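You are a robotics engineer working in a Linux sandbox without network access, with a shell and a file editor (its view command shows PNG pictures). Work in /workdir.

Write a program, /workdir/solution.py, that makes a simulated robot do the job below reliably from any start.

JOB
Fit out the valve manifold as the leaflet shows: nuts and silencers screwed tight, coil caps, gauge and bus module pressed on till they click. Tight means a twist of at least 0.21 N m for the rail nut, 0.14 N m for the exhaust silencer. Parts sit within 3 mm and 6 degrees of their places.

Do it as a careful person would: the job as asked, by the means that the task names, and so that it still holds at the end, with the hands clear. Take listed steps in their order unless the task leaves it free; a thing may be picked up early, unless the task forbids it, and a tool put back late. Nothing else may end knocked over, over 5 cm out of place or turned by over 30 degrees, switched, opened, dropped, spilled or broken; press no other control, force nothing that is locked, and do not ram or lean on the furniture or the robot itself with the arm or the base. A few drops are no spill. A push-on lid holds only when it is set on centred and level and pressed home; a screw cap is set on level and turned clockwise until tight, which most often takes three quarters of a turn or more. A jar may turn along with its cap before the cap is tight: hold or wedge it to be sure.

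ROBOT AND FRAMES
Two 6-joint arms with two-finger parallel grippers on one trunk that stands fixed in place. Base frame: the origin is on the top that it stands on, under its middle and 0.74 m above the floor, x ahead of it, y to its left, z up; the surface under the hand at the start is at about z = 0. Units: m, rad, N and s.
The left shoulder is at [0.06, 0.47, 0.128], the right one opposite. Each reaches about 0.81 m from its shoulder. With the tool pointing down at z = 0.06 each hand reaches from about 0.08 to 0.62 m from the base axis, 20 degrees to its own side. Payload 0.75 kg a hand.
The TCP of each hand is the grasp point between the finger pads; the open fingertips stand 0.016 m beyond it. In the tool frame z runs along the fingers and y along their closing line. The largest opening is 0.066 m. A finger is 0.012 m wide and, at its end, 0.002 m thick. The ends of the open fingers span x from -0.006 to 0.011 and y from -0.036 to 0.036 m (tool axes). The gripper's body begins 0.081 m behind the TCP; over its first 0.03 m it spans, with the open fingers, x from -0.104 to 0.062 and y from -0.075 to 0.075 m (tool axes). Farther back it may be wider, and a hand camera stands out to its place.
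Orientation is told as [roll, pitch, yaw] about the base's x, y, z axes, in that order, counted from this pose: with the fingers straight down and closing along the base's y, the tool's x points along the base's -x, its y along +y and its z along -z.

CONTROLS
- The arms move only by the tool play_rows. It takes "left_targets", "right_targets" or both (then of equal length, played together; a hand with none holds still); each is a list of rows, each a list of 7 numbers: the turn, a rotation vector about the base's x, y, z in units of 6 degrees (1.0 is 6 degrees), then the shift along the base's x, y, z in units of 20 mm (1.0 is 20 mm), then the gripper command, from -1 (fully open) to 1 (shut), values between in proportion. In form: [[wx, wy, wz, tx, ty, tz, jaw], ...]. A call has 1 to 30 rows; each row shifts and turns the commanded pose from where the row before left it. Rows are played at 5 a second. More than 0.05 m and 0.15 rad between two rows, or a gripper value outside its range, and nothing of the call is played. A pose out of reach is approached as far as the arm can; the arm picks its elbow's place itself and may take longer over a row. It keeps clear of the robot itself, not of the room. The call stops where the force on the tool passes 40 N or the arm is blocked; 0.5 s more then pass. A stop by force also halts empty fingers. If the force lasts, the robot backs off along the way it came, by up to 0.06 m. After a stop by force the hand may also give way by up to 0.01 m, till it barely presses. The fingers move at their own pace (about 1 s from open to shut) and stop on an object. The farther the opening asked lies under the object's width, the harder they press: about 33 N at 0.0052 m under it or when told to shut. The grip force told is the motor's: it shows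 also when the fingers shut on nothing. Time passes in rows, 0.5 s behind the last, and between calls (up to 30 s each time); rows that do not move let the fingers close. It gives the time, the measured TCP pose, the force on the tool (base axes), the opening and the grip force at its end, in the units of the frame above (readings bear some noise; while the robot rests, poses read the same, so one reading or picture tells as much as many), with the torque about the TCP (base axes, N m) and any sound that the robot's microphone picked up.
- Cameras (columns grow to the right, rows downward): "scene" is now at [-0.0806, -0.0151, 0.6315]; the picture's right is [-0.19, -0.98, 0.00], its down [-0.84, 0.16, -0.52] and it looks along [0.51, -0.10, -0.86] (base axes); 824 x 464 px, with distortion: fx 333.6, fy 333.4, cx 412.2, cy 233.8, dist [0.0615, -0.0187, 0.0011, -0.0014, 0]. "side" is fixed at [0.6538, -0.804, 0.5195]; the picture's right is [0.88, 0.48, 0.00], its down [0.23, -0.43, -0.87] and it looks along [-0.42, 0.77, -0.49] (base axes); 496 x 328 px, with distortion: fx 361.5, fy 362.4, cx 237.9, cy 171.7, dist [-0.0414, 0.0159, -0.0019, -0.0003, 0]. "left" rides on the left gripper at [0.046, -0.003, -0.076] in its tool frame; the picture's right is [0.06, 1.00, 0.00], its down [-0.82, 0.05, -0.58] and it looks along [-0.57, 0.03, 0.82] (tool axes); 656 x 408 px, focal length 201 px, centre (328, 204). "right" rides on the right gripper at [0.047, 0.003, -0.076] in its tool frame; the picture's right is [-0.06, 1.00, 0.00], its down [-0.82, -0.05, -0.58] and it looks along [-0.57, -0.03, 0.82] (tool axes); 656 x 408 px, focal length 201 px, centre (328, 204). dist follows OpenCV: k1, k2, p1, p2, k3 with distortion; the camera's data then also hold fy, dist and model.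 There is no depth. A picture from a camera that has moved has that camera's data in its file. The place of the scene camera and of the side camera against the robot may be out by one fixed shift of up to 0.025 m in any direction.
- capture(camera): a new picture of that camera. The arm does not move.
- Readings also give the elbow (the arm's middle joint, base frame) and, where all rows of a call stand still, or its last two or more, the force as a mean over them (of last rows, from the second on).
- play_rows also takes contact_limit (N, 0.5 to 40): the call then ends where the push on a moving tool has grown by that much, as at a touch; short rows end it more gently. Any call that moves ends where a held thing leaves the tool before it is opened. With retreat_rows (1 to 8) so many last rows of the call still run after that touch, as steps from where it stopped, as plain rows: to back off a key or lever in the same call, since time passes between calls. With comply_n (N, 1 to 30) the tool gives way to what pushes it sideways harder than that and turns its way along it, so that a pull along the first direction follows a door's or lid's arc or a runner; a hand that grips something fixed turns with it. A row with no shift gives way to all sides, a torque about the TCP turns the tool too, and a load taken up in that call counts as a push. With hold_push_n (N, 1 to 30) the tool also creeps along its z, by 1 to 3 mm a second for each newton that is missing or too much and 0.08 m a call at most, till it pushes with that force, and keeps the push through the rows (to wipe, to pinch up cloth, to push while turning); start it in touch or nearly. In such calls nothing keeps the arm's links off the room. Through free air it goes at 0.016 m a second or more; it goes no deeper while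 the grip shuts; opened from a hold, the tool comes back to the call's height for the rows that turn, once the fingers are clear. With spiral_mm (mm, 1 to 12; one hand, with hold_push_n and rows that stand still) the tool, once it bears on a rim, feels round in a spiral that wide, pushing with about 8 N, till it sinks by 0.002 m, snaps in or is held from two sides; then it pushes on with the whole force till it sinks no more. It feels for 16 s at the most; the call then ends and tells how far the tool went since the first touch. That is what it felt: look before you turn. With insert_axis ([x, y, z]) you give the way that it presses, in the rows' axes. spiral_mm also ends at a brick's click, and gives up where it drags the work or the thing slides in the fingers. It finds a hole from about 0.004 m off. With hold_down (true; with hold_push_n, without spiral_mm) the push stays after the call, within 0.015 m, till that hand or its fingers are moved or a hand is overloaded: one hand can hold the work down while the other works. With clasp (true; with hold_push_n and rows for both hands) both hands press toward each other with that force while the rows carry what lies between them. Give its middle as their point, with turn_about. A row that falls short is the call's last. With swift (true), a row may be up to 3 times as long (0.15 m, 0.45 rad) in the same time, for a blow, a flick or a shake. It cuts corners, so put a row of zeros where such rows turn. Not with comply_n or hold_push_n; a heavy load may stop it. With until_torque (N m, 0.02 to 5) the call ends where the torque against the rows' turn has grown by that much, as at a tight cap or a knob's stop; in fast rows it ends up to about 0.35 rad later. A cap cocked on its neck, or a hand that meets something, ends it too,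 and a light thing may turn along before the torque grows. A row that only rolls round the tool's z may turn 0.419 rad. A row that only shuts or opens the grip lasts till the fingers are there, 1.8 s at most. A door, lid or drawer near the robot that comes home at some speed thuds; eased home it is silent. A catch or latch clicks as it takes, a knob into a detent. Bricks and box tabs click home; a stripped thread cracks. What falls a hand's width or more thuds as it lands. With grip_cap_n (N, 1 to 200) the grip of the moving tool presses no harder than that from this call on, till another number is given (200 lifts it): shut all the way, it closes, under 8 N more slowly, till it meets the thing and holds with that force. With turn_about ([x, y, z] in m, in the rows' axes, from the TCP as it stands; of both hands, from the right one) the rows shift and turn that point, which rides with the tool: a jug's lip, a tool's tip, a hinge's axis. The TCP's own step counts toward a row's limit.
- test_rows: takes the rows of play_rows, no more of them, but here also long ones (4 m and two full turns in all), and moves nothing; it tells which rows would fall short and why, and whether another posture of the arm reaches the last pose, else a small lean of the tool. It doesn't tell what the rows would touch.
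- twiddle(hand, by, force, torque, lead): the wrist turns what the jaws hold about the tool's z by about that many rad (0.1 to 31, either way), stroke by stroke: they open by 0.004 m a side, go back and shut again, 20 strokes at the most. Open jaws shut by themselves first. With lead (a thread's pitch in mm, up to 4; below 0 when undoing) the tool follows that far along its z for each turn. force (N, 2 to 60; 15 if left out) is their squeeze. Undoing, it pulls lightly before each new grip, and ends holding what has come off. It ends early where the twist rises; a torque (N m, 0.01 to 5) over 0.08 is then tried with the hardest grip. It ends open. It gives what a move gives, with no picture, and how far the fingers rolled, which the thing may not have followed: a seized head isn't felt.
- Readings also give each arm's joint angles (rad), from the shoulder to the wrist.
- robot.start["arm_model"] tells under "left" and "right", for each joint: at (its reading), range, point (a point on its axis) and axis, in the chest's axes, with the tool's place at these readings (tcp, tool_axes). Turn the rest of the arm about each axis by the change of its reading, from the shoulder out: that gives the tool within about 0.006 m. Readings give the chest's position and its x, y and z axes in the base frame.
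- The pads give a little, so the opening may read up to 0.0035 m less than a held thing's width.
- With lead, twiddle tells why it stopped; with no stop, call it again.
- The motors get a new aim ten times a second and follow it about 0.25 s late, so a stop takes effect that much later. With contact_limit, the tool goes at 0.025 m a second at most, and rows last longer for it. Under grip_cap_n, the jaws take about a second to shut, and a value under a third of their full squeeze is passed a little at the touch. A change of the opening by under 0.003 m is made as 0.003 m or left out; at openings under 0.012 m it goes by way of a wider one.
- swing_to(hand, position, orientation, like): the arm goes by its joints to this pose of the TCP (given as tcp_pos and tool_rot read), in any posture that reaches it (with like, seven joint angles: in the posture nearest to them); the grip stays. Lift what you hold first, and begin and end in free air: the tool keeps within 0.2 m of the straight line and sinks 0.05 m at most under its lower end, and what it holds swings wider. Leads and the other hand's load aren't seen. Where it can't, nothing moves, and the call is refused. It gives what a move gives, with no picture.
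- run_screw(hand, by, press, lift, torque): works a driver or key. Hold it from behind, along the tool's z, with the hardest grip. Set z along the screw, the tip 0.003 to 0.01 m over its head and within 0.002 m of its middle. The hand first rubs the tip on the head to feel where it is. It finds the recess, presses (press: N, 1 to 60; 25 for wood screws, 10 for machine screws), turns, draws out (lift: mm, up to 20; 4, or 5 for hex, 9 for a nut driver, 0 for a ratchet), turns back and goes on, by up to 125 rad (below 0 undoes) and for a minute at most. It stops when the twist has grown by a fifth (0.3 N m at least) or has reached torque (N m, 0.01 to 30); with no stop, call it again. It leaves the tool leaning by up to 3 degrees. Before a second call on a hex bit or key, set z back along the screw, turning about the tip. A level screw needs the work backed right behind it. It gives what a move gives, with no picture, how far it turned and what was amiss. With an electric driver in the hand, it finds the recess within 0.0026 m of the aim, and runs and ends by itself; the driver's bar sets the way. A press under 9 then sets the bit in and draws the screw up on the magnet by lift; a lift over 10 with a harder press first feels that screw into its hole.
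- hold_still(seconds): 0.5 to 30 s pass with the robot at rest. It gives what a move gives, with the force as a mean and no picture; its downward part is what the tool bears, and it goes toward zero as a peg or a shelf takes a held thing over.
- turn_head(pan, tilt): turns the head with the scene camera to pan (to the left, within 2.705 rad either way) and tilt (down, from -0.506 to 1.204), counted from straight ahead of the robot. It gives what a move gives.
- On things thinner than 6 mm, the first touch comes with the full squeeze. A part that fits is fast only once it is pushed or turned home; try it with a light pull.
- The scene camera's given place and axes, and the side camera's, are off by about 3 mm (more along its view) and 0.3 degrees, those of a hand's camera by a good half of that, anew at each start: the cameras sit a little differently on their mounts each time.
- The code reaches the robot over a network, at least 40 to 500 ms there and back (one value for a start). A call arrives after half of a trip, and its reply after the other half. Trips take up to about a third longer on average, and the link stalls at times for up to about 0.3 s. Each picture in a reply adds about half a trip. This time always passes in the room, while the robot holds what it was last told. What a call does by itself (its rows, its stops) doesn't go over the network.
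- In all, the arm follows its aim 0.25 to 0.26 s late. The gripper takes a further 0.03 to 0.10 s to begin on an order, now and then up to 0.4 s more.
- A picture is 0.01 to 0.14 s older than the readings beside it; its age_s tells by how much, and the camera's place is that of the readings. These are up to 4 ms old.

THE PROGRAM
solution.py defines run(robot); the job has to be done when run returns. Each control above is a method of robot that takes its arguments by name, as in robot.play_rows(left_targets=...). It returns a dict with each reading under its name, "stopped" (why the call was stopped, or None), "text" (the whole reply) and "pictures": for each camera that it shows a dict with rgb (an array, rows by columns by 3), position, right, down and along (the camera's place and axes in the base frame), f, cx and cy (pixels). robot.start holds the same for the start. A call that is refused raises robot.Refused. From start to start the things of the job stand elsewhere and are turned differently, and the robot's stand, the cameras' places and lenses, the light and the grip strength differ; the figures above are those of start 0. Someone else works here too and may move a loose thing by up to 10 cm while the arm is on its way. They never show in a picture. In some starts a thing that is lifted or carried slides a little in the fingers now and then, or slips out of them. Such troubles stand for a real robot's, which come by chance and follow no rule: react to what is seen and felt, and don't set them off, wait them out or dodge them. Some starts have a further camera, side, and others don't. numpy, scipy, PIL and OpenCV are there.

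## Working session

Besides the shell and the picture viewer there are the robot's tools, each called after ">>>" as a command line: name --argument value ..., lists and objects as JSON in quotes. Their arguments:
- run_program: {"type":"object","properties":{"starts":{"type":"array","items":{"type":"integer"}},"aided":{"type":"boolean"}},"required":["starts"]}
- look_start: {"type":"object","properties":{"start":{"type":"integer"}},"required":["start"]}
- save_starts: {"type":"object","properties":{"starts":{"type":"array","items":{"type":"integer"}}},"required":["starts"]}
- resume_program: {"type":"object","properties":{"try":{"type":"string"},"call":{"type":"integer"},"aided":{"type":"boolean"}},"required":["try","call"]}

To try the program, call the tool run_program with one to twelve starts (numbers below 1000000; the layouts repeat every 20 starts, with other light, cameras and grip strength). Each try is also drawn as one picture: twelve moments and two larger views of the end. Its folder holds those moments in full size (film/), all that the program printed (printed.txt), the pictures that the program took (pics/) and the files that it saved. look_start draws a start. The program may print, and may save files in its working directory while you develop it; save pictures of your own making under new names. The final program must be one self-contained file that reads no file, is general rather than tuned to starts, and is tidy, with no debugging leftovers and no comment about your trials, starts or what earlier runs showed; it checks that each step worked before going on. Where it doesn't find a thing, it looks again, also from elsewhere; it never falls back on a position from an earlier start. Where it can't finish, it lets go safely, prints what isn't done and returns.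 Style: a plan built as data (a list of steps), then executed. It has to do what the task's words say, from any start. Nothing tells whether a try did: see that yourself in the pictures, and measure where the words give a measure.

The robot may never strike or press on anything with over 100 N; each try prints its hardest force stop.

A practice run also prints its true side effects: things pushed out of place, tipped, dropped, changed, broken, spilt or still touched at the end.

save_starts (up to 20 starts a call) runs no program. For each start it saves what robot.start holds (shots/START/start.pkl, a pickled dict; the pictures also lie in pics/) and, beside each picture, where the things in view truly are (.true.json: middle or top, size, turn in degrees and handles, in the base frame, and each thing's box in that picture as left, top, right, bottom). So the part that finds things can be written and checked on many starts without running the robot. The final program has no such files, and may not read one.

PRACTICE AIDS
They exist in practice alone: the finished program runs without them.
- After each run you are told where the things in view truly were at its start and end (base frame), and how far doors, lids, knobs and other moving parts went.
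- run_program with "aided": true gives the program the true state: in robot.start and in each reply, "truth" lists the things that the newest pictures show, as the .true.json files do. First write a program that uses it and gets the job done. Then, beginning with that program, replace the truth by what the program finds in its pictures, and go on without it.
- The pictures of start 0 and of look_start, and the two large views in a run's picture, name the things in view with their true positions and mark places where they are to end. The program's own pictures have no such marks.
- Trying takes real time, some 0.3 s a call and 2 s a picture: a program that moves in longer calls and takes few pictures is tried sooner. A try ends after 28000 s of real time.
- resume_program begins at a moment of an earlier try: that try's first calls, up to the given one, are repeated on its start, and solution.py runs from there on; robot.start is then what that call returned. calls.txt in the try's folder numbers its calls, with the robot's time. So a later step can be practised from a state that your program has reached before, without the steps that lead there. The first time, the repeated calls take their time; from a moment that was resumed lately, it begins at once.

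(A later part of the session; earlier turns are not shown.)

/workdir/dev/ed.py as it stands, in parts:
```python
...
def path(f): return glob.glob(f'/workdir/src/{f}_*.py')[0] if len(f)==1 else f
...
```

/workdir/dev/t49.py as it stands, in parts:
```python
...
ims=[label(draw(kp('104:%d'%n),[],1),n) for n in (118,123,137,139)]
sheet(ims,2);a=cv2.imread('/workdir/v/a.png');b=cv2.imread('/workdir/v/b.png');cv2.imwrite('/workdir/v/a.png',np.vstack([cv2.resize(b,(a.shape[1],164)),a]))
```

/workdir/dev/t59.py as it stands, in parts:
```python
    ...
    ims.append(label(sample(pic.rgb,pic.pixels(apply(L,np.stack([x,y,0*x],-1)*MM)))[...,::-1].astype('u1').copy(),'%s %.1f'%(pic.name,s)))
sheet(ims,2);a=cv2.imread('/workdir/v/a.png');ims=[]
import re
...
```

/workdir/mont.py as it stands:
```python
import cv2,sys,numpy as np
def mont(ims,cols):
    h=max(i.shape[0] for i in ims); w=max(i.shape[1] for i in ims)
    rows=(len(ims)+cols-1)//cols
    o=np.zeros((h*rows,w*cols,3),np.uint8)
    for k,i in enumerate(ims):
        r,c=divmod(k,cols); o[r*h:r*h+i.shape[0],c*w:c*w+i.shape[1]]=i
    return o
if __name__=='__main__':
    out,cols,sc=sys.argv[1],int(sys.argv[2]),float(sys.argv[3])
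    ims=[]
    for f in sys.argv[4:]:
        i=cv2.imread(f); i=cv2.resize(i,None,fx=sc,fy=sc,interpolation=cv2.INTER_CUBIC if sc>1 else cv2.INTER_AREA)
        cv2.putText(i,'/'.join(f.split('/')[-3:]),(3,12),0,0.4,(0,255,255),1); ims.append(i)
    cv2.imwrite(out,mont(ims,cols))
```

>>> run_program --starts '[252,253,254,255,256,257,258,259,260,261,262,263]'

```text
start 252: the program ran to its end; ended at 1351 s after 1088 calls; force stops 0; side effects: none; picture: runs/035_start252/film.png
truly, at the start (base frame, m): blue valve middle [0.354, 0.221, 0.019], turned 18.0 degrees; green valve middle [0.419, 0.256, 0.019], turned 101.0 degrees; blue valve middle [0.267, 0.314, 0.019], turned 175.0 degrees; blanking plate middle [0.177, 0.102, 0.017], turned 163.0 degrees; green valve middle [0.496, 0.387, 0.019], turned -82.0 degrees; blue valve middle [0.392, 0.327, 0.019], turned -95.0 degrees; clamp rail middle [0.466, 0.029, 0.006], turned -72.0 degrees; coil cap middle [0.408, -0.224, 0.013], turned 155.0 degrees; coil cap middle [0.089, -0.178, 0.013], turned 2.0 degrees; coil cap middle [0.234, -0.283, 0.013], turned -62.0 degrees; coil cap middle [0.484, -0.156, 0.013], turned -39.0 degrees; coil cap middle [0.108, -0.133, 0.013], turned 53.0 degrees; rail nut middle [0.04, 0.212, 0.008], turned 86.0 degrees; rail nut middle [0.554, 0.252, 0.008], turned -135.0 degrees; exhaust silencer middle [0.205, -0.144, 0.024], turned 118.0 degrees; exhaust silencer middle [0.02, -0.271, 0.024], turned -129.0 degrees
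truly, at the end (base frame, m): blue valve middle [0.265, 0.017, 0.047], turned -90.0 degrees; green valve middle [0.265, -0.051, 0.047], turned -90.0 degrees; blue valve middle [0.265, -0.085, 0.047], turned -90.0 degrees; blanking plate middle [0.265, -0.017, 0.045], turned -90.0 degrees; green valve middle [0.265, 0.051, 0.047], turned -91.0 degrees; blue valve middle [0.265, 0.085, 0.047], turned -90.0 degrees; clamp rail middle [0.252, 0.0, 0.068], turned -90.0 degrees; coil cap middle [0.28, 0.051, 0.071], turned -91.0 degrees; coil cap middle [0.28, 0.017, 0.071], turned -90.0 degrees; coil cap middle [0.28, -0.051, 0.071], turned -90.0 degrees; coil cap middle [0.28, -0.085, 0.071], turned -90.0 degrees; coil cap middle [0.28, 0.085, 0.071], turned 0.0 degrees; rail nut middle [0.252, 0.122, 0.082], turned 70.0 degrees; rail nut middle [0.252, -0.122, 0.082], turned 143.0 degrees; exhaust silencer middle [0.327, -0.045, 0.043], turned 135.0 degrees; exhaust silencer middle [0.327, -0.11, 0.043], turned -162.0 degrees
The manifold is fitted out.

start 253: the program ran to its end; ended at 1475 s after 1361 calls; force stops 0; side effects: none; picture: runs/035_start253/film.png
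truly, at the start (base frame, m): blue valve middle [0.096, 0.037, 0.019], turned 124.0 degrees; green valve middle [0.165, 0.213, 0.019], turned 122.0 degrees; blue valve middle [0.301, 0.278, 0.019], turned 138.0 degrees; blanking plate middle [0.246, 0.434, 0.017], turned -108.0 degrees; green valve middle [0.34, 0.37, 0.019], turned 1.0 degrees; blue valve middle [0.164, 0.292, 0.019], turned -55.0 degrees; clamp rail middle [0.439, -0.065, 0.006], turned -81.0 degrees; coil cap middle [0.456, -0.35, 0.013], turned -103.0 degrees; coil cap middle [0.239, -0.261, 0.013], turned -171.0 degrees; coil cap middle [0.167, -0.375, 0.013], turned 55.0 degrees; coil cap middle [0.158, -0.163, 0.013], turned 79.0 degrees; coil cap middle [0.42, -0.246, 0.013], turned -76.0 degrees; rail nut middle [0.34, 0.191, 0.008], turned 48.0 degrees; rail nut middle [0.208, 0.353, 0.008], turned -99.0 degrees; exhaust silencer middle [0.1, -0.186, 0.024], turned -19.0 degrees; exhaust silencer middle [0.197, 0.007, 0.024], turned -81.0 degrees
truly, at the end (base frame, m): blue valve middle [0.265, -0.085, 0.047], turned -90.0 degrees; green valve middle [0.265, -0.051, 0.047], turned -90.0 degrees; blue valve middle [0.265, 0.085, 0.047], turned -90.0 degrees; blanking plate middle [0.265, -0.017, 0.045], turned -90.0 degrees; green valve middle [0.265, 0.051, 0.047], turned -90.0 degrees; blue valve middle [0.265, 0.017, 0.047], turned -90.0 degrees; clamp rail middle [0.252, 0.0, 0.068], turned -90.0 degrees; coil cap middle [0.28, 0.085, 0.071], turned 90.0 degrees; coil cap middle [0.28, 0.051, 0.071], turned -180.0 degrees; coil cap middle [0.28, -0.085, 0.071], turned 0.0 degrees; coil cap middle [0.28, 0.017, 0.071], turned 0.0 degrees; coil cap middle [0.28, -0.051, 0.071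], turned -90.0 degrees; rail nut middle [0.252, 0.122, 0.082], turned 24.0 degrees; rail nut middle [0.252, -0.122, 0.082], turned -31.0 degrees; exhaust silencer middle [0.327, -0.045, 0.043], turned 29.0 degrees; exhaust silencer middle [0.327, -0.11, 0.043], turned -31.0 degrees
The manifold is fitted out.

start 254: the program ran to its end; ended at 1396 s after 1342 calls; force stops 0; side effects: none; picture: runs/035_start254/film.png
truly, at the start (base frame, m): blue valve middle [0.174, 0.137, 0.019], turned -147.0 degrees; green valve middle [0.461, 0.264, 0.019], turned 164.0 degrees; blue valve middle [0.252, 0.418, 0.019], turned 154.0 degrees; blanking plate middle [0.402, 0.384, 0.017], turned -14.0 degrees; green valve middle [0.574, 0.326, 0.019], turned 83.0 degrees; blue valve middle [0.309, 0.226, 0.019], turned 103.0 degrees; clamp rail middle [0.452, 0.036, 0.006], turned -103.0 degrees; coil cap middle [0.504, -0.142, 0.013], turned -135.0 degrees; coil cap middle [0.482, -0.318, 0.013], turned -171.0 degrees; coil cap middle [0.454, -0.174, 0.013], turned -82.0 degrees; coil cap middle [0.475, -0.393, 0.013], turned -16.0 degrees; coil cap middle [0.361, -0.357, 0.013], turned 31.0 degrees; rail nut middle [0.465, 0.365, 0.008], turned 26.0 degrees; rail nut middle [0.235, 0.244, 0.008], turned 45.0 degrees; exhaust silencer middle [0.263, -0.21, 0.024], turned 33.0 degrees; exhaust silencer middle [0.117, -0.156, 0.024], turned 169.0 degrees
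truly, at the end (base frame, m): blue valve middle [0.315, 0.085, 0.047], turned -90.0 degrees; green valve middle [0.315, 0.051, 0.047], turned -90.0 degrees; blue valve middle [0.315, -0.085, 0.047], turned -90.0 degrees; blanking plate middle [0.315, -0.017, 0.045], turned -90.0 degrees; green valve middle [0.315, -0.051, 0.047], turned -90.0 degrees; blue valve middle [0.315, 0.017, 0.047], turned -90.0 degrees; clamp rail middle [0.302, 0.0, 0.068], turned -90.0 degrees; coil cap middle [0.33, -0.085, 0.071], turned 180.0 degrees; coil cap middle [0.33, 0.017, 0.071], turned 89.0 degrees; coil cap middle [0.33, 0.051, 0.071], turned 0.0 degrees; coil cap middle [0.33, 0.085, 0.071], turned 90.0 degrees; coil cap middle [0.33, -0.051, 0.071], turned 0.0 degrees; rail nut middle [0.302, -0.122, 0.082], turned 2.0 degrees; rail nut middle [0.302, 0.122, 0.082], turned 29.0 degrees; exhaust silencer middle [0.377, -0.045, 0.043], turned 74.0 degrees; exhaust silencer middle [0.377, -0.11, 0.043], turned -6.0 degrees
set on green valve (station 5): the green valve slipped out of the fingers
The manifold is fitted out.

start 255: the program ran to its end; ended at 1308 s after 1392 calls; force stops 0; side effects: none; picture: runs/035_start255/film.png
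truly, at the start (base frame, m): blue valve middle [0.629, 0.102, 0.019], turned -131.0 degrees; green valve middle [0.212, 0.373, 0.019], turned -41.0 degrees; blue valve middle [0.37, 0.15, 0.019], turned -86.0 degrees; blanking plate middle [0.458, 0.194, 0.017], turned 110.0 degrees; green valve middle [0.219, 0.287, 0.019], turned -64.0 degrees; blue valve middle [0.241, 0.206, 0.019], turned -36.0 degrees; clamp rail middle [0.447, -0.411, 0.006], turned 81.0 degrees; coil cap middle [0.297, -0.44, 0.013], turned 36.0 degrees; coil cap middle [0.248, -0.284, 0.013], turned -116.0 degrees; coil cap middle [0.209, -0.451, 0.013], turned 53.0 degrees; coil cap middle [0.238, -0.157, 0.013], turned 65.0 degrees; coil cap middle [0.254, -0.362, 0.013], turned -79.0 degrees; rail nut middle [0.245, 0.051, 0.008], turned -60.0 degrees; rail nut middle [0.428, 0.043, 0.008], turned -31.0 degrees; exhaust silencer middle [0.351, -0.47, 0.024], turned 95.0 degrees; exhaust silencer middle [0.191, -0.129, 0.024], turned 130.0 degrees
truly, at the end (base frame, m): blue valve middle [0.315, -0.185, 0.047], turned -90.0 degrees; green valve middle [0.315, -0.151, 0.047], turned -90.0 degrees; blue valve middle [0.315, -0.083, 0.047], turned -90.0 degrees; blanking plate middle [0.315, -0.117, 0.045], turned -90.0 degrees; green valve middle [0.315, -0.049, 0.047], turned -89.0 degrees; blue valve middle [0.315, -0.015, 0.047], turned -90.0 degrees; clamp rail middle [0.302, -0.1, 0.068], turned 90.0 degrees; coil cap middle [0.33, -0.049, 0.071], turned 0.0 degrees; coil cap middle [0.33, -0.015, 0.071], turned 90.0 degrees; coil cap middle [0.33, -0.185, 0.071], turned 90.0 degrees; coil cap middle [0.33, -0.151, 0.071], turned -90.0 degrees; coil cap middle [0.33, -0.083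, 0.071], turned -90.0 degrees; rail nut middle [0.302, 0.022, 0.082], turned -127.0 degrees; rail nut middle [0.302, -0.222, 0.082], turned -173.0 degrees; exhaust silencer middle [0.377, -0.145, 0.043], turned 118.0 degrees; exhaust silencer middle [0.377, -0.21, 0.043], turned 21.0 degrees
The manifold is fitted out.

start 256: the program ran to its end; ended at 1365 s after 1165 calls; force stops 0; side effects: none; picture: runs/035_start256/film.png
truly, at the start (base frame, m): blue valve middle [0.424, 0.279, 0.019], turned -53.0 degrees; green valve middle [0.242, 0.472, 0.019], turned 156.0 degrees; blue valve middle [0.283, 0.331, 0.019], turned -12.0 degrees; blanking plate middle [0.146, 0.219, 0.017], turned -10.0 degrees; green valve middle [0.345, 0.331, 0.019], turned 115.0 degrees; blue valve middle [0.428, 0.37, 0.019], turned 167.0 degrees; clamp rail middle [0.418, -0.005, 0.006], turned -93.0 degrees; coil cap middle [0.344, -0.231, 0.013], turned -130.0 degrees; coil cap middle [0.35, -0.058, 0.013], turned -116.0 degrees; coil cap middle [0.215, -0.315, 0.013], turned -174.0 degrees; coil cap middle [0.089, 0.138, 0.013], turned 92.0 degrees; coil cap middle [0.127, 0.001, 0.013], turned -139.0 degrees; rail nut middle [0.082, 0.259, 0.008], turned 59.0 degrees; rail nut middle [0.181, 0.354, 0.008], turned 37.0 degrees; exhaust silencer middle [0.235, -0.237, 0.024], turned 87.0 degrees; exhaust silencer middle [0.061, -0.32, 0.024], turned -47.0 degrees
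truly, at the end (base frame, m): blue valve middle [0.215, 0.135, 0.047], turned -90.0 degrees; green valve middle [0.215, -0.001, 0.047], turned -90.0 degrees; blue valve middle [0.215, 0.067, 0.047], turned -90.0 degrees; blanking plate middle [0.215, 0.033, 0.045], turned -90.0 degrees; green valve middle [0.215, 0.101, 0.047], turned -90.0 degrees; blue valve middle [0.215, -0.035, 0.047], turned -90.0 degrees; clamp rail middle [0.202, 0.051, 0.068], turned -90.0 degrees; coil cap middle [0.23, -0.035, 0.071], turned 90.0 degrees; coil cap middle [0.23, 0.067, 0.071], turned -90.0 degrees; coil cap middle [0.23, -0.001, 0.071], turned -180.0 degrees; coil cap middle [0.23, 0.135, 0.071], turned 90.0 degrees; coil cap middle [0.23, 0.101, 0.071], turned 180.0 degrees; rail nut middle [0.202, 0.172, 0.082], turned -12.0 degrees; rail nut middle [0.202, -0.072, 0.082], turned 93.0 degrees; exhaust silencer middle [0.277, 0.005, 0.043], turned 145.0 degrees; exhaust silencer middle [0.277, -0.06, 0.043], turned -77.0 degrees
The manifold is fitted out.

start 257: the program ran to its end; ended at 1309 s after 1246 calls; force stops 0; side effects: none; picture: runs/035_start257/film.png
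truly, at the start (base frame, m): blue valve middle [0.135, 0.213, 0.019], turned 175.0 degrees; green valve middle [0.205, 0.209, 0.019], turned -146.0 degrees; blue valve middle [0.252, 0.309, 0.019], turned -19.0 degrees; blanking plate middle [0.448, -0.068, 0.017], turned -10.0 degrees; green valve middle [0.414, 0.413, 0.019], turned 155.0 degrees; blue valve middle [0.196, 0.124, 0.019], turned 99.0 degrees; clamp rail middle [0.385, 0.155, 0.006], turned 90.0 degrees; coil cap middle [0.125, -0.212, 0.013], turned 120.0 degrees; coil cap middle [0.204, -0.173, 0.013], turned 60.0 degrees; coil cap middle [0.251, -0.451, 0.013], turned -176.0 degrees; coil cap middle [0.187, -0.405, 0.013], turned 178.0 degrees; coil cap middle [0.288, -0.355, 0.013], turned 17.0 degrees; rail nut middle [0.148, -0.018, 0.008], turned 154.0 degrees; rail nut middle [0.585, 0.242, 0.008], turned 176.0 degrees; exhaust silencer middle [0.308, -0.281, 0.024], turned -113.0 degrees; exhaust silencer middle [0.45, -0.164, 0.024], turned 41.0 degrees
truly, at the end (base frame, m): blue valve middle [0.265, 0.035, 0.047], turned -90.0 degrees; green valve middle [0.265, 0.001, 0.047], turned -89.0 degrees; blue valve middle [0.265, -0.033, 0.047], turned -90.0 degrees; blanking plate middle [0.265, -0.067, 0.045], turned -90.0 degrees; green valve middle [0.265, -0.101, 0.047], turned -90.0 degrees; blue valve middle [0.265, -0.135, 0.047], turned -90.0 degrees; clamp rail middle [0.252, -0.05, 0.068], turned 90.0 degrees; coil cap middle [0.28, 0.035, 0.071], turned 90.0 degrees; coil cap middle [0.28, -0.135, 0.071], turned -89.0 degrees; coil cap middle [0.28, -0.033, 0.071], turned 180.0 degrees; coil cap middle [0.28, -0.101, 0.071], turned 180.0 degrees; coil cap middle [0.28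, 0.001, 0.071], turned 0.0 degrees; rail nut middle [0.252, 0.072, 0.082], turned 158.0 degrees; rail nut middle [0.252, -0.172, 0.082], turned 138.0 degrees; exhaust silencer middle [0.327, -0.095, 0.043], turned -58.0 degrees; exhaust silencer middle [0.327, -0.16, 0.043], turned -109.0 degrees
press on coil cap (coil 6): the fingers missed the coil cap
The manifold is fitted out.

start 258: the program ran to its end; ended at 1642 s after 1273 calls; force stops 0; side effects: none; picture: runs/035_start258/film.png
truly, at the start (base frame, m): blue valve middle [0.497, 0.32, 0.019], turned 38.0 degrees; green valve middle [0.514, 0.232, 0.019], turned 11.0 degrees; blue valve middle [0.395, 0.239, 0.019], turned -61.0 degrees; blanking plate middle [0.667, 0.321, 0.017], turned -88.0 degrees; green valve middle [0.184, -0.006, 0.019], turned -166.0 degrees; blue valve middle [0.346, 0.4, 0.019], turned -107.0 degrees; clamp rail middle [0.487, -0.041, 0.006], turned -92.0 degrees; coil cap middle [0.155, -0.194, 0.013], turned 40.0 degrees; coil cap middle [0.443, -0.283, 0.013], turned 167.0 degrees; coil cap middle [0.426, -0.179, 0.013], turned 109.0 degrees; coil cap middle [0.231, -0.021, 0.013], turned -113.0 degrees; coil cap middle [0.363, -0.197, 0.013], turned 69.0 degrees; rail nut middle [0.337, 0.299, 0.008], turned -54.0 degrees; rail nut middle [0.185, 0.371, 0.008], turned 168.0 degrees; exhaust silencer middle [0.23, -0.091, 0.024], turned -13.0 degrees; exhaust silencer middle [0.196, -0.45, 0.024], turned 99.0 degrees
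truly, at the end (base frame, m): blue valve middle [0.315, 0.017, 0.047], turned -90.0 degrees; green valve middle [0.315, -0.051, 0.047], turned -91.0 degrees; blue valve middle [0.315, -0.085, 0.047], turned -90.0 degrees; blanking plate middle [0.315, -0.017, 0.045], turned -90.0 degrees; green valve middle [0.315, 0.051, 0.047], turned -91.0 degrees; blue valve middle [0.315, 0.085, 0.047], turned -90.0 degrees; clamp rail middle [0.303, 0.0, 0.068], turned -90.0 degrees; coil cap middle [0.33, -0.085, 0.071], turned 0.0 degrees; coil cap middle [0.33, 0.051, 0.071], turned -90.0 degrees; coil cap middle [0.33, 0.017, 0.071], turned 0.0 degrees; coil cap middle [0.33, 0.085, 0.071], turned -89.0 degrees; coil cap middle [0.33, -0.051, 0.071], turned 90.0 degrees; rail nut middle [0.302, 0.122, 0.082], turned -9.0 degrees; rail nut middle [0.302, -0.122, 0.082], turned -24.0 degrees; exhaust silencer middle [0.377, -0.045, 0.043], turned 29.0 degrees; exhaust silencer middle [0.377, -0.11, 0.043], turned 89.0 degrees
The manifold is fitted out.

start 259: the program ran to its end; ended at 1249 s after 1163 calls; force stops 0; side effects: none; picture: runs/035_start259/film.png
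truly, at the start (base frame, m): blue valve middle [0.418, 0.295, 0.019], turned -14.0 degrees; green valve middle [0.358, 0.232, 0.019], turned -3.0 degrees; blue valve middle [0.057, 0.31, 0.019], turned 88.0 degrees; blanking plate middle [0.283, 0.218, 0.017], turned -139.0 degrees; green valve middle [0.533, 0.315, 0.019], turned 177.0 degrees; blue valve middle [0.328, 0.324, 0.019], turned 68.0 degrees; clamp rail middle [0.125, -0.007, 0.006], turned -88.0 degrees; coil cap middle [0.35, -0.117, 0.013], turned -174.0 degrees; coil cap middle [0.07, -0.308, 0.013], turned 34.0 degrees; coil cap middle [0.215, -0.196, 0.013], turned 25.0 degrees; coil cap middle [0.033, -0.103, 0.013], turned 82.0 degrees; coil cap middle [0.188, -0.303, 0.013], turned -53.0 degrees; rail nut middle [0.39, 0.023, 0.008], turned 67.0 degrees; rail nut middle [0.418, 0.427, 0.008], turned 149.0 degrees; exhaust silencer middle [0.395, -0.043, 0.024], turned 66.0 degrees; exhaust silencer middle [0.131, -0.323, 0.024], turned 114.0 degrees
truly, at the end (base frame, m): blue valve middle [0.215, 0.017, 0.047], turned -90.0 degrees; green valve middle [0.215, 0.051, 0.047], turned -90.0 degrees; blue valve middle [0.215, -0.085, 0.047], turned -90.0 degrees; blanking plate middle [0.215, -0.017, 0.045], turned -90.0 degrees; green valve middle [0.215, -0.051, 0.047], turned -90.0 degrees; blue valve middle [0.215, 0.085, 0.047], turned -90.0 degrees; clamp rail middle [0.202, 0.0, 0.068], turned -90.0 degrees; coil cap middle [0.23, 0.085, 0.071], turned 180.0 degrees; coil cap middle [0.23, -0.085, 0.071], turned -90.0 degrees; coil cap middle [0.23, 0.051, 0.071], turned -90.0 degrees; coil cap middle [0.23, -0.051, 0.071], turned 89.0 degrees; coil cap middle [0.23, 0.017, 0.071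], turned -90.0 degrees; rail nut middle [0.202, -0.122, 0.082], turned 23.0 degrees; rail nut middle [0.202, 0.122, 0.082], turned 106.0 degrees; exhaust silencer middle [0.277, -0.045, 0.043], turned 29.0 degrees; exhaust silencer middle [0.277, -0.11, 0.043], turned 106.0 degrees
set on blue valve (station 6): the blue valve is not where it was
The manifold is fitted out.

start 260: the program ran to its end; ended at 1560 s after 1641 calls; force stops 0; side effects: none; picture: runs/035_start260/film.png
truly, at the start (base frame, m): blue valve middle [0.396, 0.154, 0.019], turned -156.0 degrees; green valve middle [0.152, 0.025, 0.019], turned 63.0 degrees; blue valve middle [0.129, 0.17, 0.019], turned -66.0 degrees; blanking plate middle [0.159, 0.34, 0.017], turned -28.0 degrees; green valve middle [0.217, 0.048, 0.019], turned -21.0 degrees; blue valve middle [0.304, 0.197, 0.019], turned -111.0 degrees; clamp rail middle [0.43, -0.164, 0.006], turned -87.0 degrees; coil cap middle [0.246, -0.396, 0.013], turned -30.0 degrees; coil cap middle [0.113, -0.357, 0.013], turned -103.0 degrees; coil cap middle [0.226, -0.224, 0.013], turned 50.0 degrees; coil cap middle [0.233, -0.034, 0.013], turned -165.0 degrees; coil cap middle [0.206, -0.398, 0.013], turned -24.0 degrees; rail nut middle [0.374, 0.228, 0.008], turned 166.0 degrees; rail nut middle [0.472, 0.067, 0.008], turned -10.0 degrees; exhaust silencer middle [0.342, -0.323, 0.024], turned -80.0 degrees; exhaust silencer middle [0.292, -0.507, 0.024], turned -31.0 degrees
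truly, at the end (base frame, m): blue valve middle [0.315, -0.185, 0.047], turned -90.0 degrees; green valve middle [0.315, -0.151, 0.047], turned -90.0 degrees; blue valve middle [0.315, -0.015, 0.047], turned -90.0 degrees; blanking plate middle [0.315, -0.117, 0.045], turned -90.0 degrees; green valve middle [0.315, -0.049, 0.047], turned -90.0 degrees; blue valve middle [0.315, -0.083, 0.047], turned -90.0 degrees; clamp rail middle [0.302, -0.1, 0.068], turned 90.0 degrees; coil cap middle [0.33, -0.083, 0.071], turned -90.0 degrees; coil cap middle [0.33, -0.185, 0.071], turned -90.0 degrees; coil cap middle [0.33, -0.015, 0.071], turned -91.0 degrees; coil cap middle [0.33, -0.049, 0.071], turned 180.0 degrees; coil cap middle [0.33, -0.151, 0.071], turned -90.0 degrees; rail nut middle [0.302, 0.022, 0.082], turned 83.0 degrees; rail nut middle [0.302, -0.222, 0.082], turned -53.0 degrees; exhaust silencer middle [0.377, -0.145, 0.043], turned -45.0 degrees; exhaust silencer middle [0.377, -0.21, 0.043], turned -105.0 degrees
set on green valve (station 5): the green valve slipped out of the fingers
set on clamp rail (the studs): the clamp rail can't be made out
set on clamp rail (the studs): the clamp rail can't be made out
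The manifold is fitted out.

start 261: the program ran to its end; ended at 1973 s after 1533 calls; force stops 0; side effects: none; picture: runs/035_start261/film.png
truly, at the start (base frame, m): blue valve middle [0.167, 0.024, 0.019], turned 86.0 degrees; green valve middle [0.293, 0.204, 0.019], turned -66.0 degrees; blue valve middle [0.17, 0.113, 0.019], turned 71.0 degrees; blanking plate middle [0.381, 0.373, 0.017], turned -33.0 degrees; green valve middle [0.438, 0.242, 0.019], turned -129.0 degrees; blue valve middle [0.257, 0.385, 0.019], turned -11.0 degrees; clamp rail middle [0.439, 0.01, 0.006], turned -90.0 degrees; coil cap middle [0.222, -0.277, 0.013], turned -168.0 degrees; coil cap middle [0.511, -0.106, 0.013], turned 15.0 degrees; coil cap middle [0.392, -0.179, 0.013], turned -168.0 degrees; coil cap middle [0.343, -0.364, 0.013], turned 95.0 degrees; coil cap middle [0.244, -0.217, 0.013], turned -163.0 degrees; rail nut middle [0.496, 0.014, 0.008], turned 37.0 degrees; rail nut middle [0.643, 0.254, 0.008], turned -145.0 degrees; exhaust silencer middle [0.205, -0.099, 0.024], turned -158.0 degrees; exhaust silencer middle [0.223, -0.348, 0.024], turned -26.0 degrees
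truly, at the end (base frame, m): blue valve middle [0.315, 0.017, 0.047], turned -90.0 degrees; green valve middle [0.315, -0.051, 0.047], turned -90.0 degrees; blue valve middle [0.315, 0.085, 0.047], turned -90.0 degrees; blanking plate middle [0.315, -0.017, 0.045], turned -90.0 degrees; green valve middle [0.315, 0.051, 0.047], turned -90.0 degrees; blue valve middle [0.315, -0.085, 0.047], turned -90.0 degrees; clamp rail middle [0.302, 0.0, 0.068], turned -90.0 degrees; coil cap middle [0.33, -0.085, 0.071], turned -91.0 degrees; coil cap middle [0.33, 0.051, 0.071], turned 90.0 degrees; coil cap middle [0.33, 0.017, 0.071], turned 89.0 degrees; coil cap middle [0.33, -0.051, 0.071], turned 90.0 degrees; coil cap middle [0.33, 0.085, 0.071], turned -90.0 degrees; rail nut middle [0.302, -0.122, 0.082], turned -64.0 degrees; rail nut middle [0.302, 0.122, 0.082], turned 144.0 degrees; exhaust silencer middle [0.377, -0.045, 0.043], turned -101.0 degrees; exhaust silencer middle [0.377, -0.11, 0.043], turned -179.0 degrees
set on clamp rail (the studs): the clamp rail has shifted too far in the fingers
The manifold is fitted out.

start 262: the program ran to its end; ended at 1241 s after 1450 calls; force stops 0; side effects: none; picture: runs/035_start262/film.png
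truly, at the start (base frame, m): blue valve middle [0.233, 0.151, 0.019], turned -148.0 degrees; green valve middle [0.246, 0.373, 0.019], turned 130.0 degrees; blue valve middle [-0.007, 0.132, 0.019], turned -87.0 degrees; blanking plate middle [0.108, 0.174, 0.017], turned -77.0 degrees; green valve middle [0.356, 0.269, 0.019], turned -20.0 degrees; blue valve middle [0.338, 0.166, 0.019], turned -127.0 degrees; clamp rail middle [0.426, -0.08, 0.006], turned 92.0 degrees; coil cap middle [0.272, -0.236, 0.013], turned -85.0 degrees; coil cap middle [0.171, -0.096, 0.013], turned 106.0 degrees; coil cap middle [0.518, -0.361, 0.013], turned -101.0 degrees; coil cap middle [0.468, -0.114, 0.013], turned -151.0 degrees; coil cap middle [0.399, -0.245, 0.013], turned 60.0 degrees; rail nut middle [0.129, 0.025, 0.008], turned -61.0 degrees; rail nut middle [0.384, 0.092, 0.008], turned 141.0 degrees; exhaust silencer middle [0.118, -0.347, 0.024], turned 17.0 degrees; exhaust silencer middle [0.479, -0.206, 0.024], turned 72.0 degrees
truly, at the end (base frame, m): blue valve middle [0.265, -0.135, 0.047], turned -90.0 degrees; green valve middle [0.265, -0.101, 0.047], turned -90.0 degrees; blue valve middle [0.265, -0.033, 0.047], turned -90.0 degrees; blanking plate middle [0.265, -0.067, 0.045], turned -90.0 degrees; green valve middle [0.265, 0.001, 0.047], turned -90.0 degrees; blue valve middle [0.265, 0.035, 0.047], turned -90.0 degrees; clamp rail middle [0.252, -0.049, 0.068], turned 90.0 degrees; coil cap middle [0.28, -0.101, 0.071], turned 180.0 degrees; coil cap middle [0.28, 0.035, 0.071], turned 0.0 degrees; coil cap middle [0.28, 0.001, 0.071], turned -90.0 degrees; coil cap middle [0.28, -0.135, 0.071], turned 90.0 degrees; coil cap middle [0.28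, -0.033, 0.071], turned 90.0 degrees; rail nut middle [0.252, -0.172, 0.082], turned -60.0 degrees; rail nut middle [0.252, 0.072, 0.082], turned 50.0 degrees; exhaust silencer middle [0.327, -0.16, 0.043], turned 0.0 degrees; exhaust silencer middle [0.327, -0.095, 0.043], turned 135.0 degrees
set on green valve (station 2): the green valve is not where it was
The manifold is fitted out.

start 263: the program ran to its end; ended at 1552 s after 1157 calls; force stops 1, the hardest at 40 N; side effects: none; picture: runs/035_start263/film.png
truly, at the start (base frame, m): blue valve middle [0.13, -0.028, 0.019], turned -140.0 degrees; green valve middle [0.47, 0.143, 0.019], turned 168.0 degrees; blue valve middle [0.31, 0.238, 0.019], turned 15.0 degrees; blanking plate middle [0.423, 0.36, 0.017], turned -79.0 degrees; green valve middle [0.251, 0.245, 0.019], turned 174.0 degrees; blue valve middle [0.416, 0.234, 0.019], turned 92.0 degrees; clamp rail middle [0.419, 0.054, 0.006], turned -93.0 degrees; coil cap middle [0.455, -0.212, 0.013], turned -100.0 degrees; coil cap middle [0.185, -0.108, 0.013], turned -1.0 degrees; coil cap middle [0.262, -0.29, 0.013], turned 60.0 degrees; coil cap middle [0.039, -0.301, 0.013], turned 127.0 degrees; coil cap middle [0.376, -0.062, 0.013], turned -123.0 degrees; rail nut middle [0.132, 0.113, 0.008], turned -173.0 degrees; rail nut middle [0.052, 0.143, 0.008], turned 33.0 degrees; exhaust silencer middle [0.122, -0.212, 0.024], turned -50.0 degrees; exhaust silencer middle [0.213, -0.328, 0.024], turned 140.0 degrees
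truly, at the end (base frame, m): blue valve middle [0.265, 0.085, 0.047], turned -90.0 degrees; green valve middle [0.265, -0.051, 0.047], turned -90.0 degrees; blue valve middle [0.265, 0.017, 0.047], turned -90.0 degrees; blanking plate middle [0.265, -0.017, 0.045], turned -90.0 degrees; green valve middle [0.265, 0.051, 0.047], turned -90.0 degrees; blue valve middle [0.265, -0.085, 0.047], turned -90.0 degrees; clamp rail middle [0.252, 0.0, 0.068], turned -90.0 degrees; coil cap middle [0.28, 0.051, 0.071], turned 1.0 degrees; coil cap middle [0.28, 0.085, 0.071], turned -90.0 degrees; coil cap middle [0.28, 0.017, 0.071], turned 90.0 degrees; coil cap middle [0.28, -0.051, 0.071], turned 0.0 degrees; coil cap middle [0.28, -0.085, 0.071], turned 0.0 degrees; rail nut middle [0.252, 0.122, 0.082], turned -167.0 degrees; rail nut middle [0.252, -0.122, 0.082], turned -72.0 degrees; exhaust silencer middle [0.327, -0.045, 0.043], turned 29.0 degrees; exhaust silencer middle [0.327, -0.11, 0.043], turned 20.0 degrees
The manifold is fitted out.
```

```bash
cd /workdir && ls runs/035_start252/ && ls runs/035_start252/pics | tail -4 && ls runs/035_start252/film && tail -5 runs/035_start252/calls.txt | cut -c1-300 && grep -c -i "snap" runs/035_*/calls.txt; cat dev/raw.py | head -40; cat dev/pl.py | head -40
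```

```text
calls.txt
film
film.png
pics
printed.txt
solution.py
980_left.json
980_left.png
992_right.json
992_right.png
00_0s.png
01_39s.png
02_83s.png
03_136s.png
04_214s.png
05_329s.png
06_453s.png
07_593s.png
08_735s.png
09_907s.png
10_1114s.png
11_1351s.png
1084 1344.2 s play_rows
1085 1345.5 s play_rows
1086 1346.5 s swing_to
1087 1349.9 s play_rows
1088 1350.8 s swing_to
runs/035_start252/calls.txt:0
runs/035_start253/calls.txt:0
runs/035_start254/calls.txt:0
runs/035_start255/calls.txt:0
runs/035_start256/calls.txt:0
runs/035_start257/calls.txt:0
runs/035_start258/calls.txt:0
runs/035_start259/calls.txt:0
runs/035_start260/calls.txt:0
runs/035_start261/calls.txt:0
runs/035_start262/calls.txt:0
runs/035_start263/calls.txt:0
from vt import *
def rawpic(start,name,b,opening=0.066):
    d=sorted(glob.glob(f'/workdir/runs/*_start{start}'))[-1]+'/pics/'+name
    data=json.load(open(d+'.json')); data['rgb']=cv2.imread(d+'.png')[:,:,::-1].copy()
    hand=name.split('_')[1]
    mount=pose(np.array([[.06 if hand=='left' else -.06,1,0],[-.82,.05 if hand=='left' else -.05,-.58],[-.57,.03 if hand=='left' else -.03,.82]]).T,[.046,0,-.076])
    u,_,v=np.linalg.svd(mount[:3,:3]); mount[:3,:3]=u@v
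    pic=Picture(data,camera_pose(data),fingers(inverse(mount),opening),b.placed())
    turn_to_fit(pic,b.placed()[:1],10*DEG)
    S=[Sighting(*p,trust=p[0] is MANIFOLD) for p in b.placed()]
    piv=(pic.pose@inverse(mount))[:3,3]
    for sp in ((9,5),(5,3),(3,2)): match(pic,S,leeway(4,15),piv,spans=sp)
    pic.sup=S[0].support; pic.name=name
    return pic
def fullbench(x,y,caps=()):
    M=pose(rot_z(-90*DEG),[x,y,0])
    b=Bench([],M,M@shift(0,.235,0))
    seats=STATION_SEATS+[RAIL_SEAT]+NUT_SEATS+SILENCER_SEATS+PRESSED_SEATS[:2]+[PRESSED_SEATS[2+k] for k in caps]
    b.parts=[Part(s.kind,b.goal(s),.1,True) for s in seats]
    return b
# pl.py START n0 n1 : list pictures of an untraced run with camera positions
import sys,glob,json,os
d=sorted(glob.glob(f'/workdir/runs/*_start{sys.argv[1]}'))[-1]
n0,n1=int(sys.argv[2]),int(sys.argv[3])
fs=sorted((int(os.path.basename(f).split('_')[0]),f) for f in glob.glob(d+'/pics/*.json'))
print(" | ".join(f"{n}{os.path.basename(f).split('_')[1][0]} "+",".join(f"{x*1000:.0f}" for x in json.load(open(f))['position']) for n,f in fs if n0<=n<=n1))
```

```bash
cd /workdir && cat > dev/ends.py <<'EOF'
# ends.py RUN : last hand picture of each try, side by side
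import sys,glob,os,cv2,numpy as np
tiles=[]
for d in sorted(glob.glob(f'/workdir/runs/{sys.argv[1]}_start*')):
    fs=sorted((int(os.path.basename(f).split('_')[0]),f) for f in glob.glob(d+'/pics/*.png') if 'scene' not in f and 'side' not in f)
    im=cv2.imread(fs[-1][1])[:300,80:576].copy()
    im=(255*(im/255.)**0.7).astype(np.uint8)
    cv2.putText(im,d.split('start')[1],(5,290),0,0.7,(0,255,255),2)
    tiles.append(im)
while len(tiles)%3: tiles.append(tiles[0]*0)
cv2.imwrite('/workdir/v/a.png',np.vstack([np.hstack(tiles[i:i+3]) for i in range(0,len(tiles),3)]))
tiles=[]
for d in sorted(glob.glob(f'/workdir/runs/{sys.argv[1]}_start*')):
    im=cv2.imread(sorted(glob.glob(d+'/film/*.png'))[-1])
    h,w=im.shape[:2]
    hsv=cv2.cvtColor(im,cv2.COLOR_BGR2HSV)
    m=(hsv[...,1]>120)&(hsv[...,0]>50)&(hsv[...,0]<75)&(hsv[...,2]>50)
    m[:,:w//4]=0; m[:,3*w//4:]=0
    ys,xs=np.nonzero(m); cx,cy=int(np.median(xs)),int(np.median(ys))
    t=cv2.resize(im[cy-55:cy+25,cx-85:cx+85],None,fx=3,fy=3,interpolation=cv2.INTER_CUBIC)
    cv2.putText(t,d.split('start')[1],(5,230),0,0.7,(0,0,255),2)
    tiles.append(t)
while len(tiles)%3: tiles.append(tiles[0]*0)
cv2.imwrite('/workdir/v/b.png',np.vstack([np.hstack(tiles[i:i+3]) for i in range(0,len(tiles),3)]))
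EOF
python dev/ends.py 035
```

```text
(no output)
```

View /workdir/v/a.png

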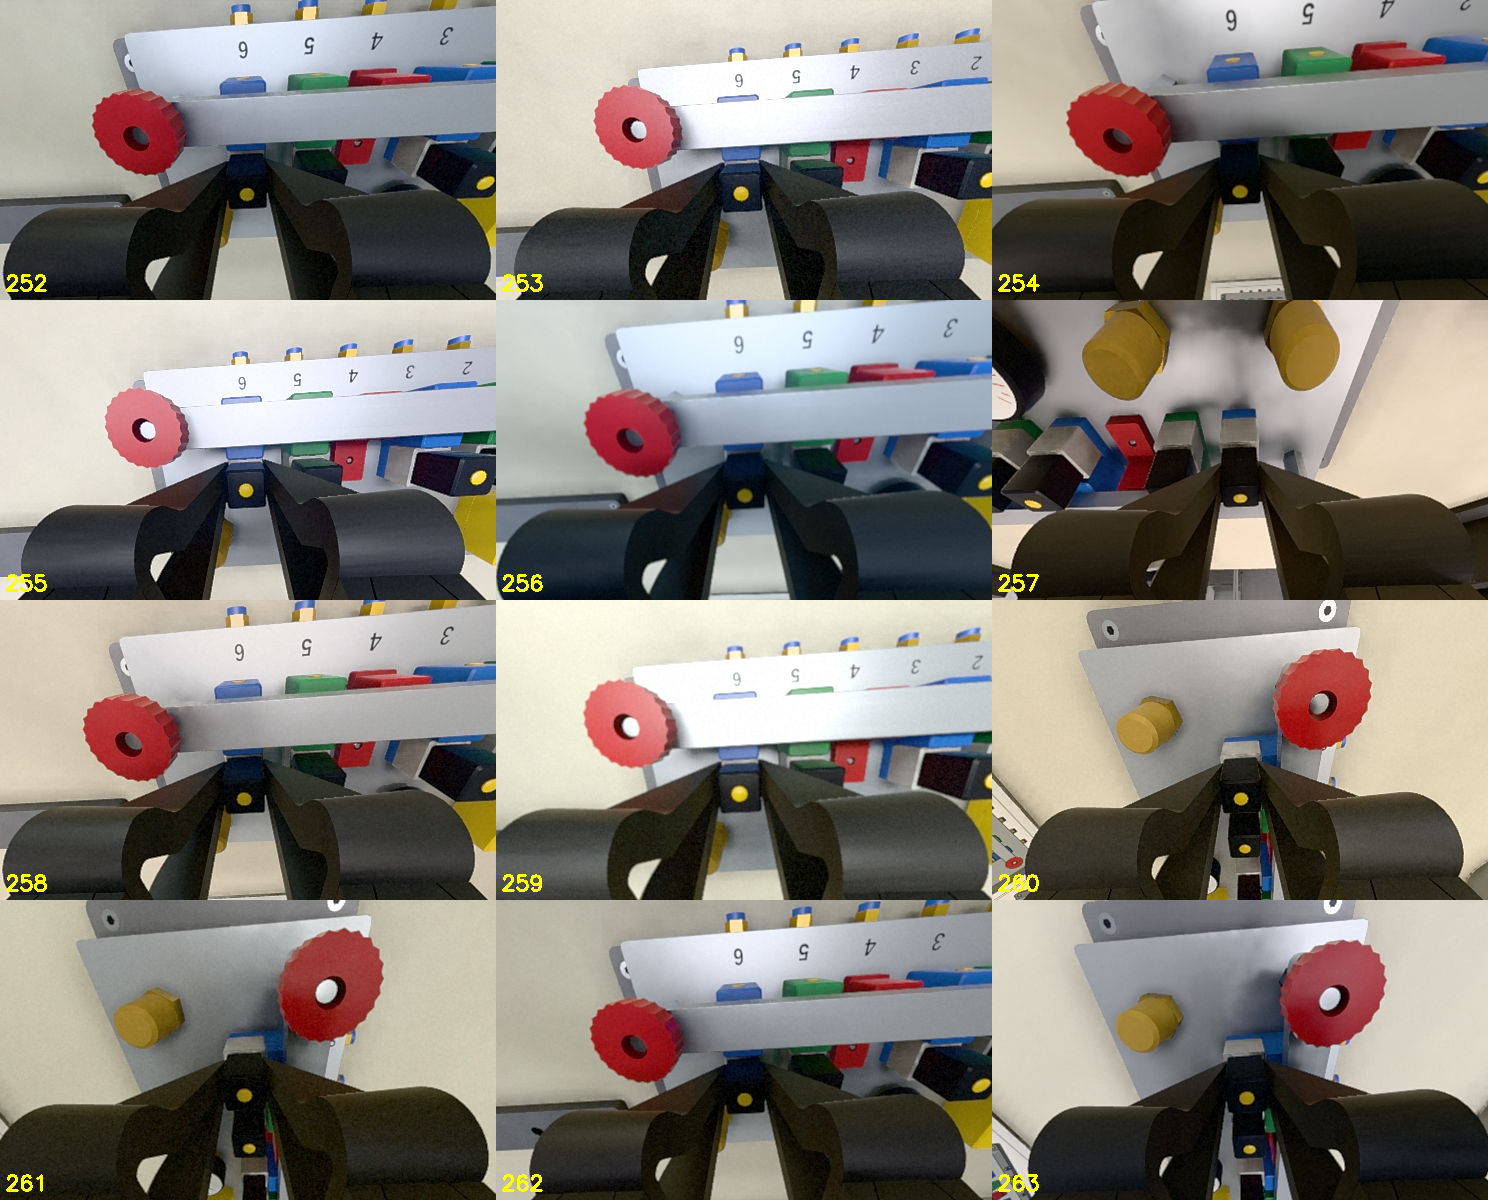

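View /workdir/v/b.png

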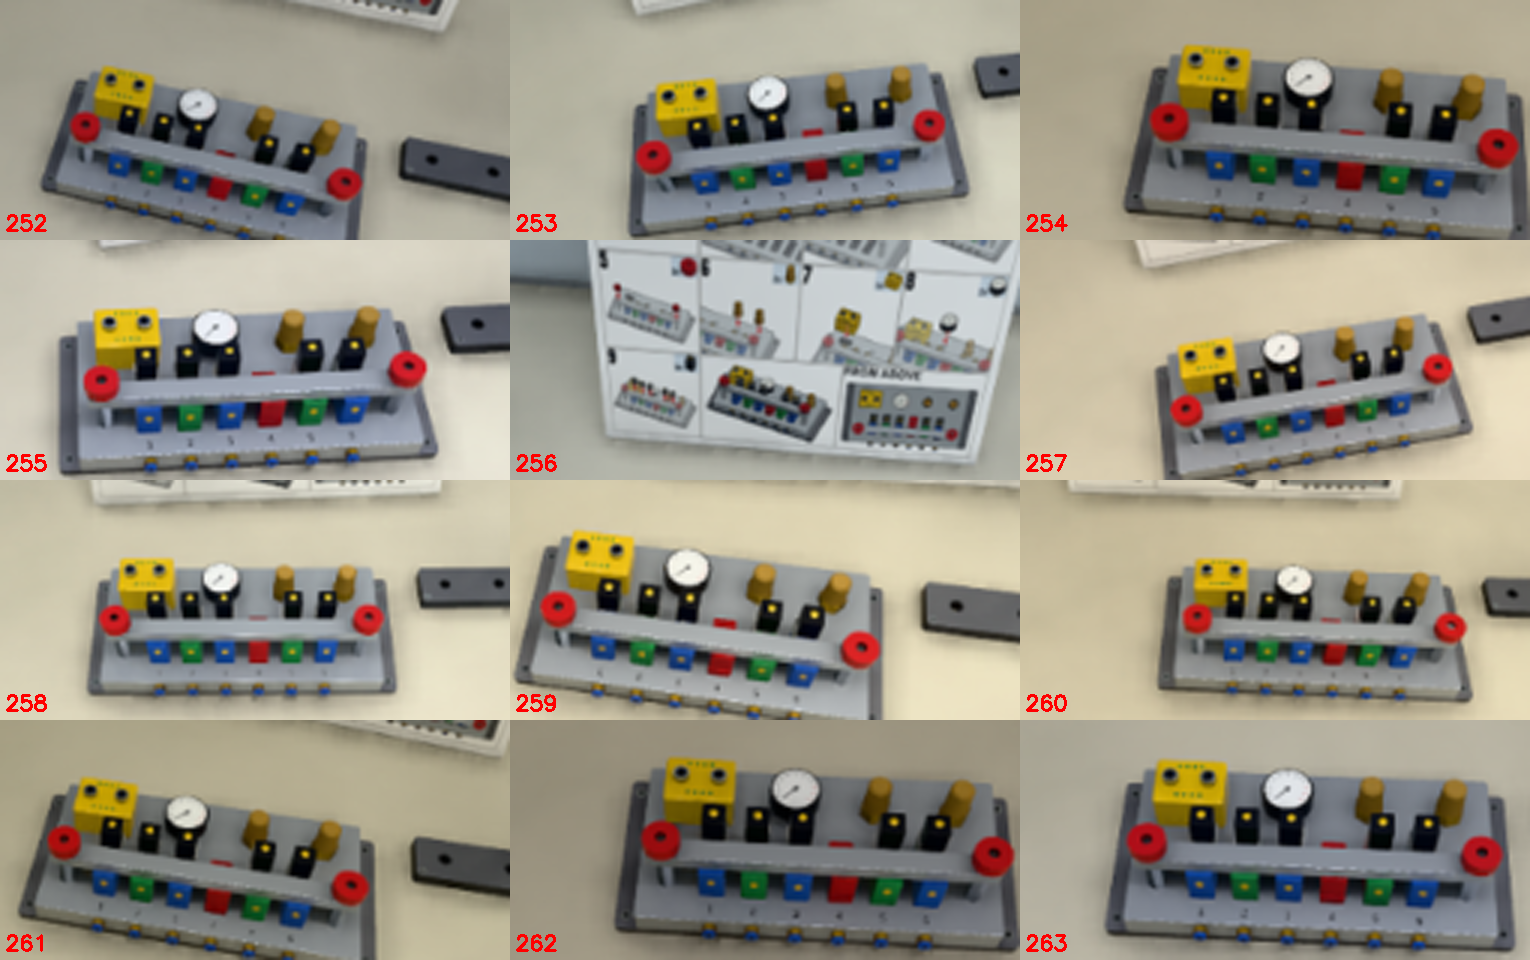

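```bash
cd /workdir && python - <<'EOF'
import cv2,glob
im=cv2.imread(sorted(glob.glob('runs/035_start256/film/*.png'))[-1])
h,w=im.shape[:2]
cv2.imwrite('v/a.png',cv2.resize(im[h//6:5*h//6,w//4:3*w//4],None,fx=2.5,fy=2.5,interpolation=cv2.INTER_CUBIC))
EOF
python dev/pl.py 260 250 620 | cut -c1-3000
```

```text
266l 132,266,130 | 280l 140,-24,106 | 282l 142,-25,99 | 284l 142,-24,95 | 292l 143,-22,133 | 299r 92,-89,141 | 311r 302,-156,158 | 313r 303,-158,152 | 315r 303,-158,147 | 326r 303,-158,134 | 331r 303,-157,180 | 342r 94,58,139 | 364r 275,-143,206 | 370l 108,39,226 | 446r 88,44,142 | 458r 143,-166,114 | 460r 143,-165,108 | 463r 143,-165,102 | 471r 144,-165,140 | 506r -4,-164,81 | 520r 69,-151,133 | 522r 70,-151,126 | 524r 70,-151,122 | 532r 71,-152,161 | 539r 108,-172,151 | 552r 280,-145,149 | 554r 283,-147,145 | 556r 283,-147,140 | 566r 283,-147,127 | 572r 283,-146,173
```

View /workdir/v/a.png

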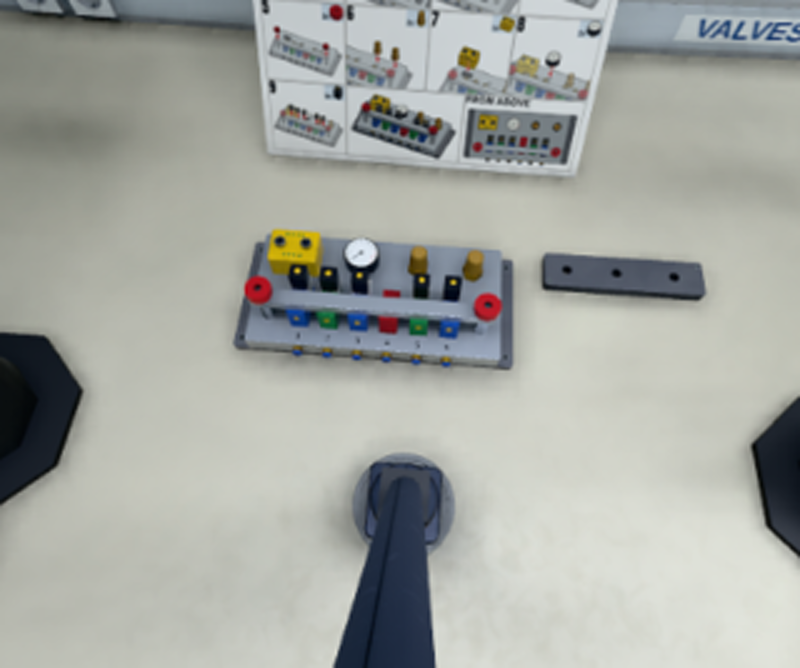

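```bash
cd /workdir && python dev/pl.py 260 572 1000 | cut -c1-3000; echo; python dev/pl.py 261 380 800; cat dev/mont.py
```

```text
572r 283,-146,173 | 657l 379,195,151 | 667l 143,36,121 | 669l 142,36,112 | 671l 142,36,108 | 679l 143,36,148 | 686r 90,-7,141 | 696r 315,-226,153 | 698r 315,-226,149 | 700r 314,-226,142 | 709r 314,-225,129 | 715r 314,-225,175 | 719r 276,-76,190 | 722r 293,-145,204 | 725s -75,4,636 | 728r 394,-188,163 | 732r 452,-147,142 | 735r 455,-164,140 | 739r 418,-120,160 | 743r 453,-148,145 | 746r 454,-166,139 | 751r 419,-122,159 | 755r 454,-150,145 | 758r 453,-167,142 | 762r 418,-122,163 | 766r 454,-151,145 | 769r 454,-167,142 | 773r 418,-123,159 | 777r 454,-152,145 | 781r 453,-169,144 | 785r 418,-124,163 | 789r 454,-153,146 | 800r 300,-101,205 | 802r 301,-98,200 | 804r 300,-96,196 | 809l 203,189,193 | 826r 299,-91,167 | 831r 298,-91,214 | 838l 330,232,150 | 849l 280,63,198 | 851l 281,63,193 | 853l 280,63,188 | 861l 281,63,178 | 866l 280,64,225 | 869l 292,-22,213 | 875l 294,-22,176 | 882l 294,-22,174 | 889l 294,-22,174 | 896l 293,-22,174 | 904l 293,-22,174 | 912l 294,-23,170 | 919l 293,-23,170 | 928l 294,-22,172 | 976l 437,114,143

405l 260,431,149 | 417l 134,96,118 | 419l 134,96,112 | 422l 134,95,109 | 430l 134,95,146 | 436r 94,58,144 | 444r 317,-35,151 | 446r 318,-34,143 | 448r 318,-35,139 | 457r 318,-34,126 | 462r 318,-34,173 | 468l 273,79,206 | 475r 274,-47,207 | 481l 430,105,145 | 483l 432,120,150 | 493l 294,67,195 | 495l 296,69,188 | 497l 296,67,187 | 500r 213,-216,222 | 517l 295,68,164 | 520l 295,67,198 | 522l 295,58,196 | 524l 295,55,191 | 528r 214,-216,219 | 540l 295,55,169 | 543l 284,58,166 | 548l 295,54,202 | 550l 295,46,199 | 552l 296,45,194 | 555r 192,-239,189 | 568l 295,45,170 | 570l 284,45,169 | 574l 292,49,202 | 579l 324,273,121 | 582l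 326,271,115 | 584l 327,271,110 | 592l 326,270,147 | 597r 241,-35,217 | 604l 312,278,149 | 615l 294,43,194 | 617l 296,45,186 | 619l 295,45,183 | 622r 213,-215,213 | 640l 294,46,164 | 643l 294,44,197 | 645l 294,35,193 | 647l 295,33,189 | 651r 265,-256,226 | 669l 294,58,167 | 671l 295,59,166 | 677l 292,49,198 | 679l 295,42,197 | 681l 295,42,189 | 685r 267,-254,218 | 700l 290,57,177 | 703l 290,57,169 | 708l 292,59,200 | 711l 295,48,201 | 713l 294,48,196 | 717r 267,-255,226 | 725l 294,63,188 | 728l 293,62,205 | 731l 295,57,200 | 733l 295,57,195 | 737r 267,-254,223 | 756l 295,61,164 | 761l 293,63,208 | 766l 574,264,135 | 775l 262,175,181 | 777l 261,177,174 | 779l 261,177,170 | 787l 261,176,160 | 792l 262,176,205 | 795l 292,74,215 | 800l 293,74,177cat: dev/mont.py: No such file or directory
```

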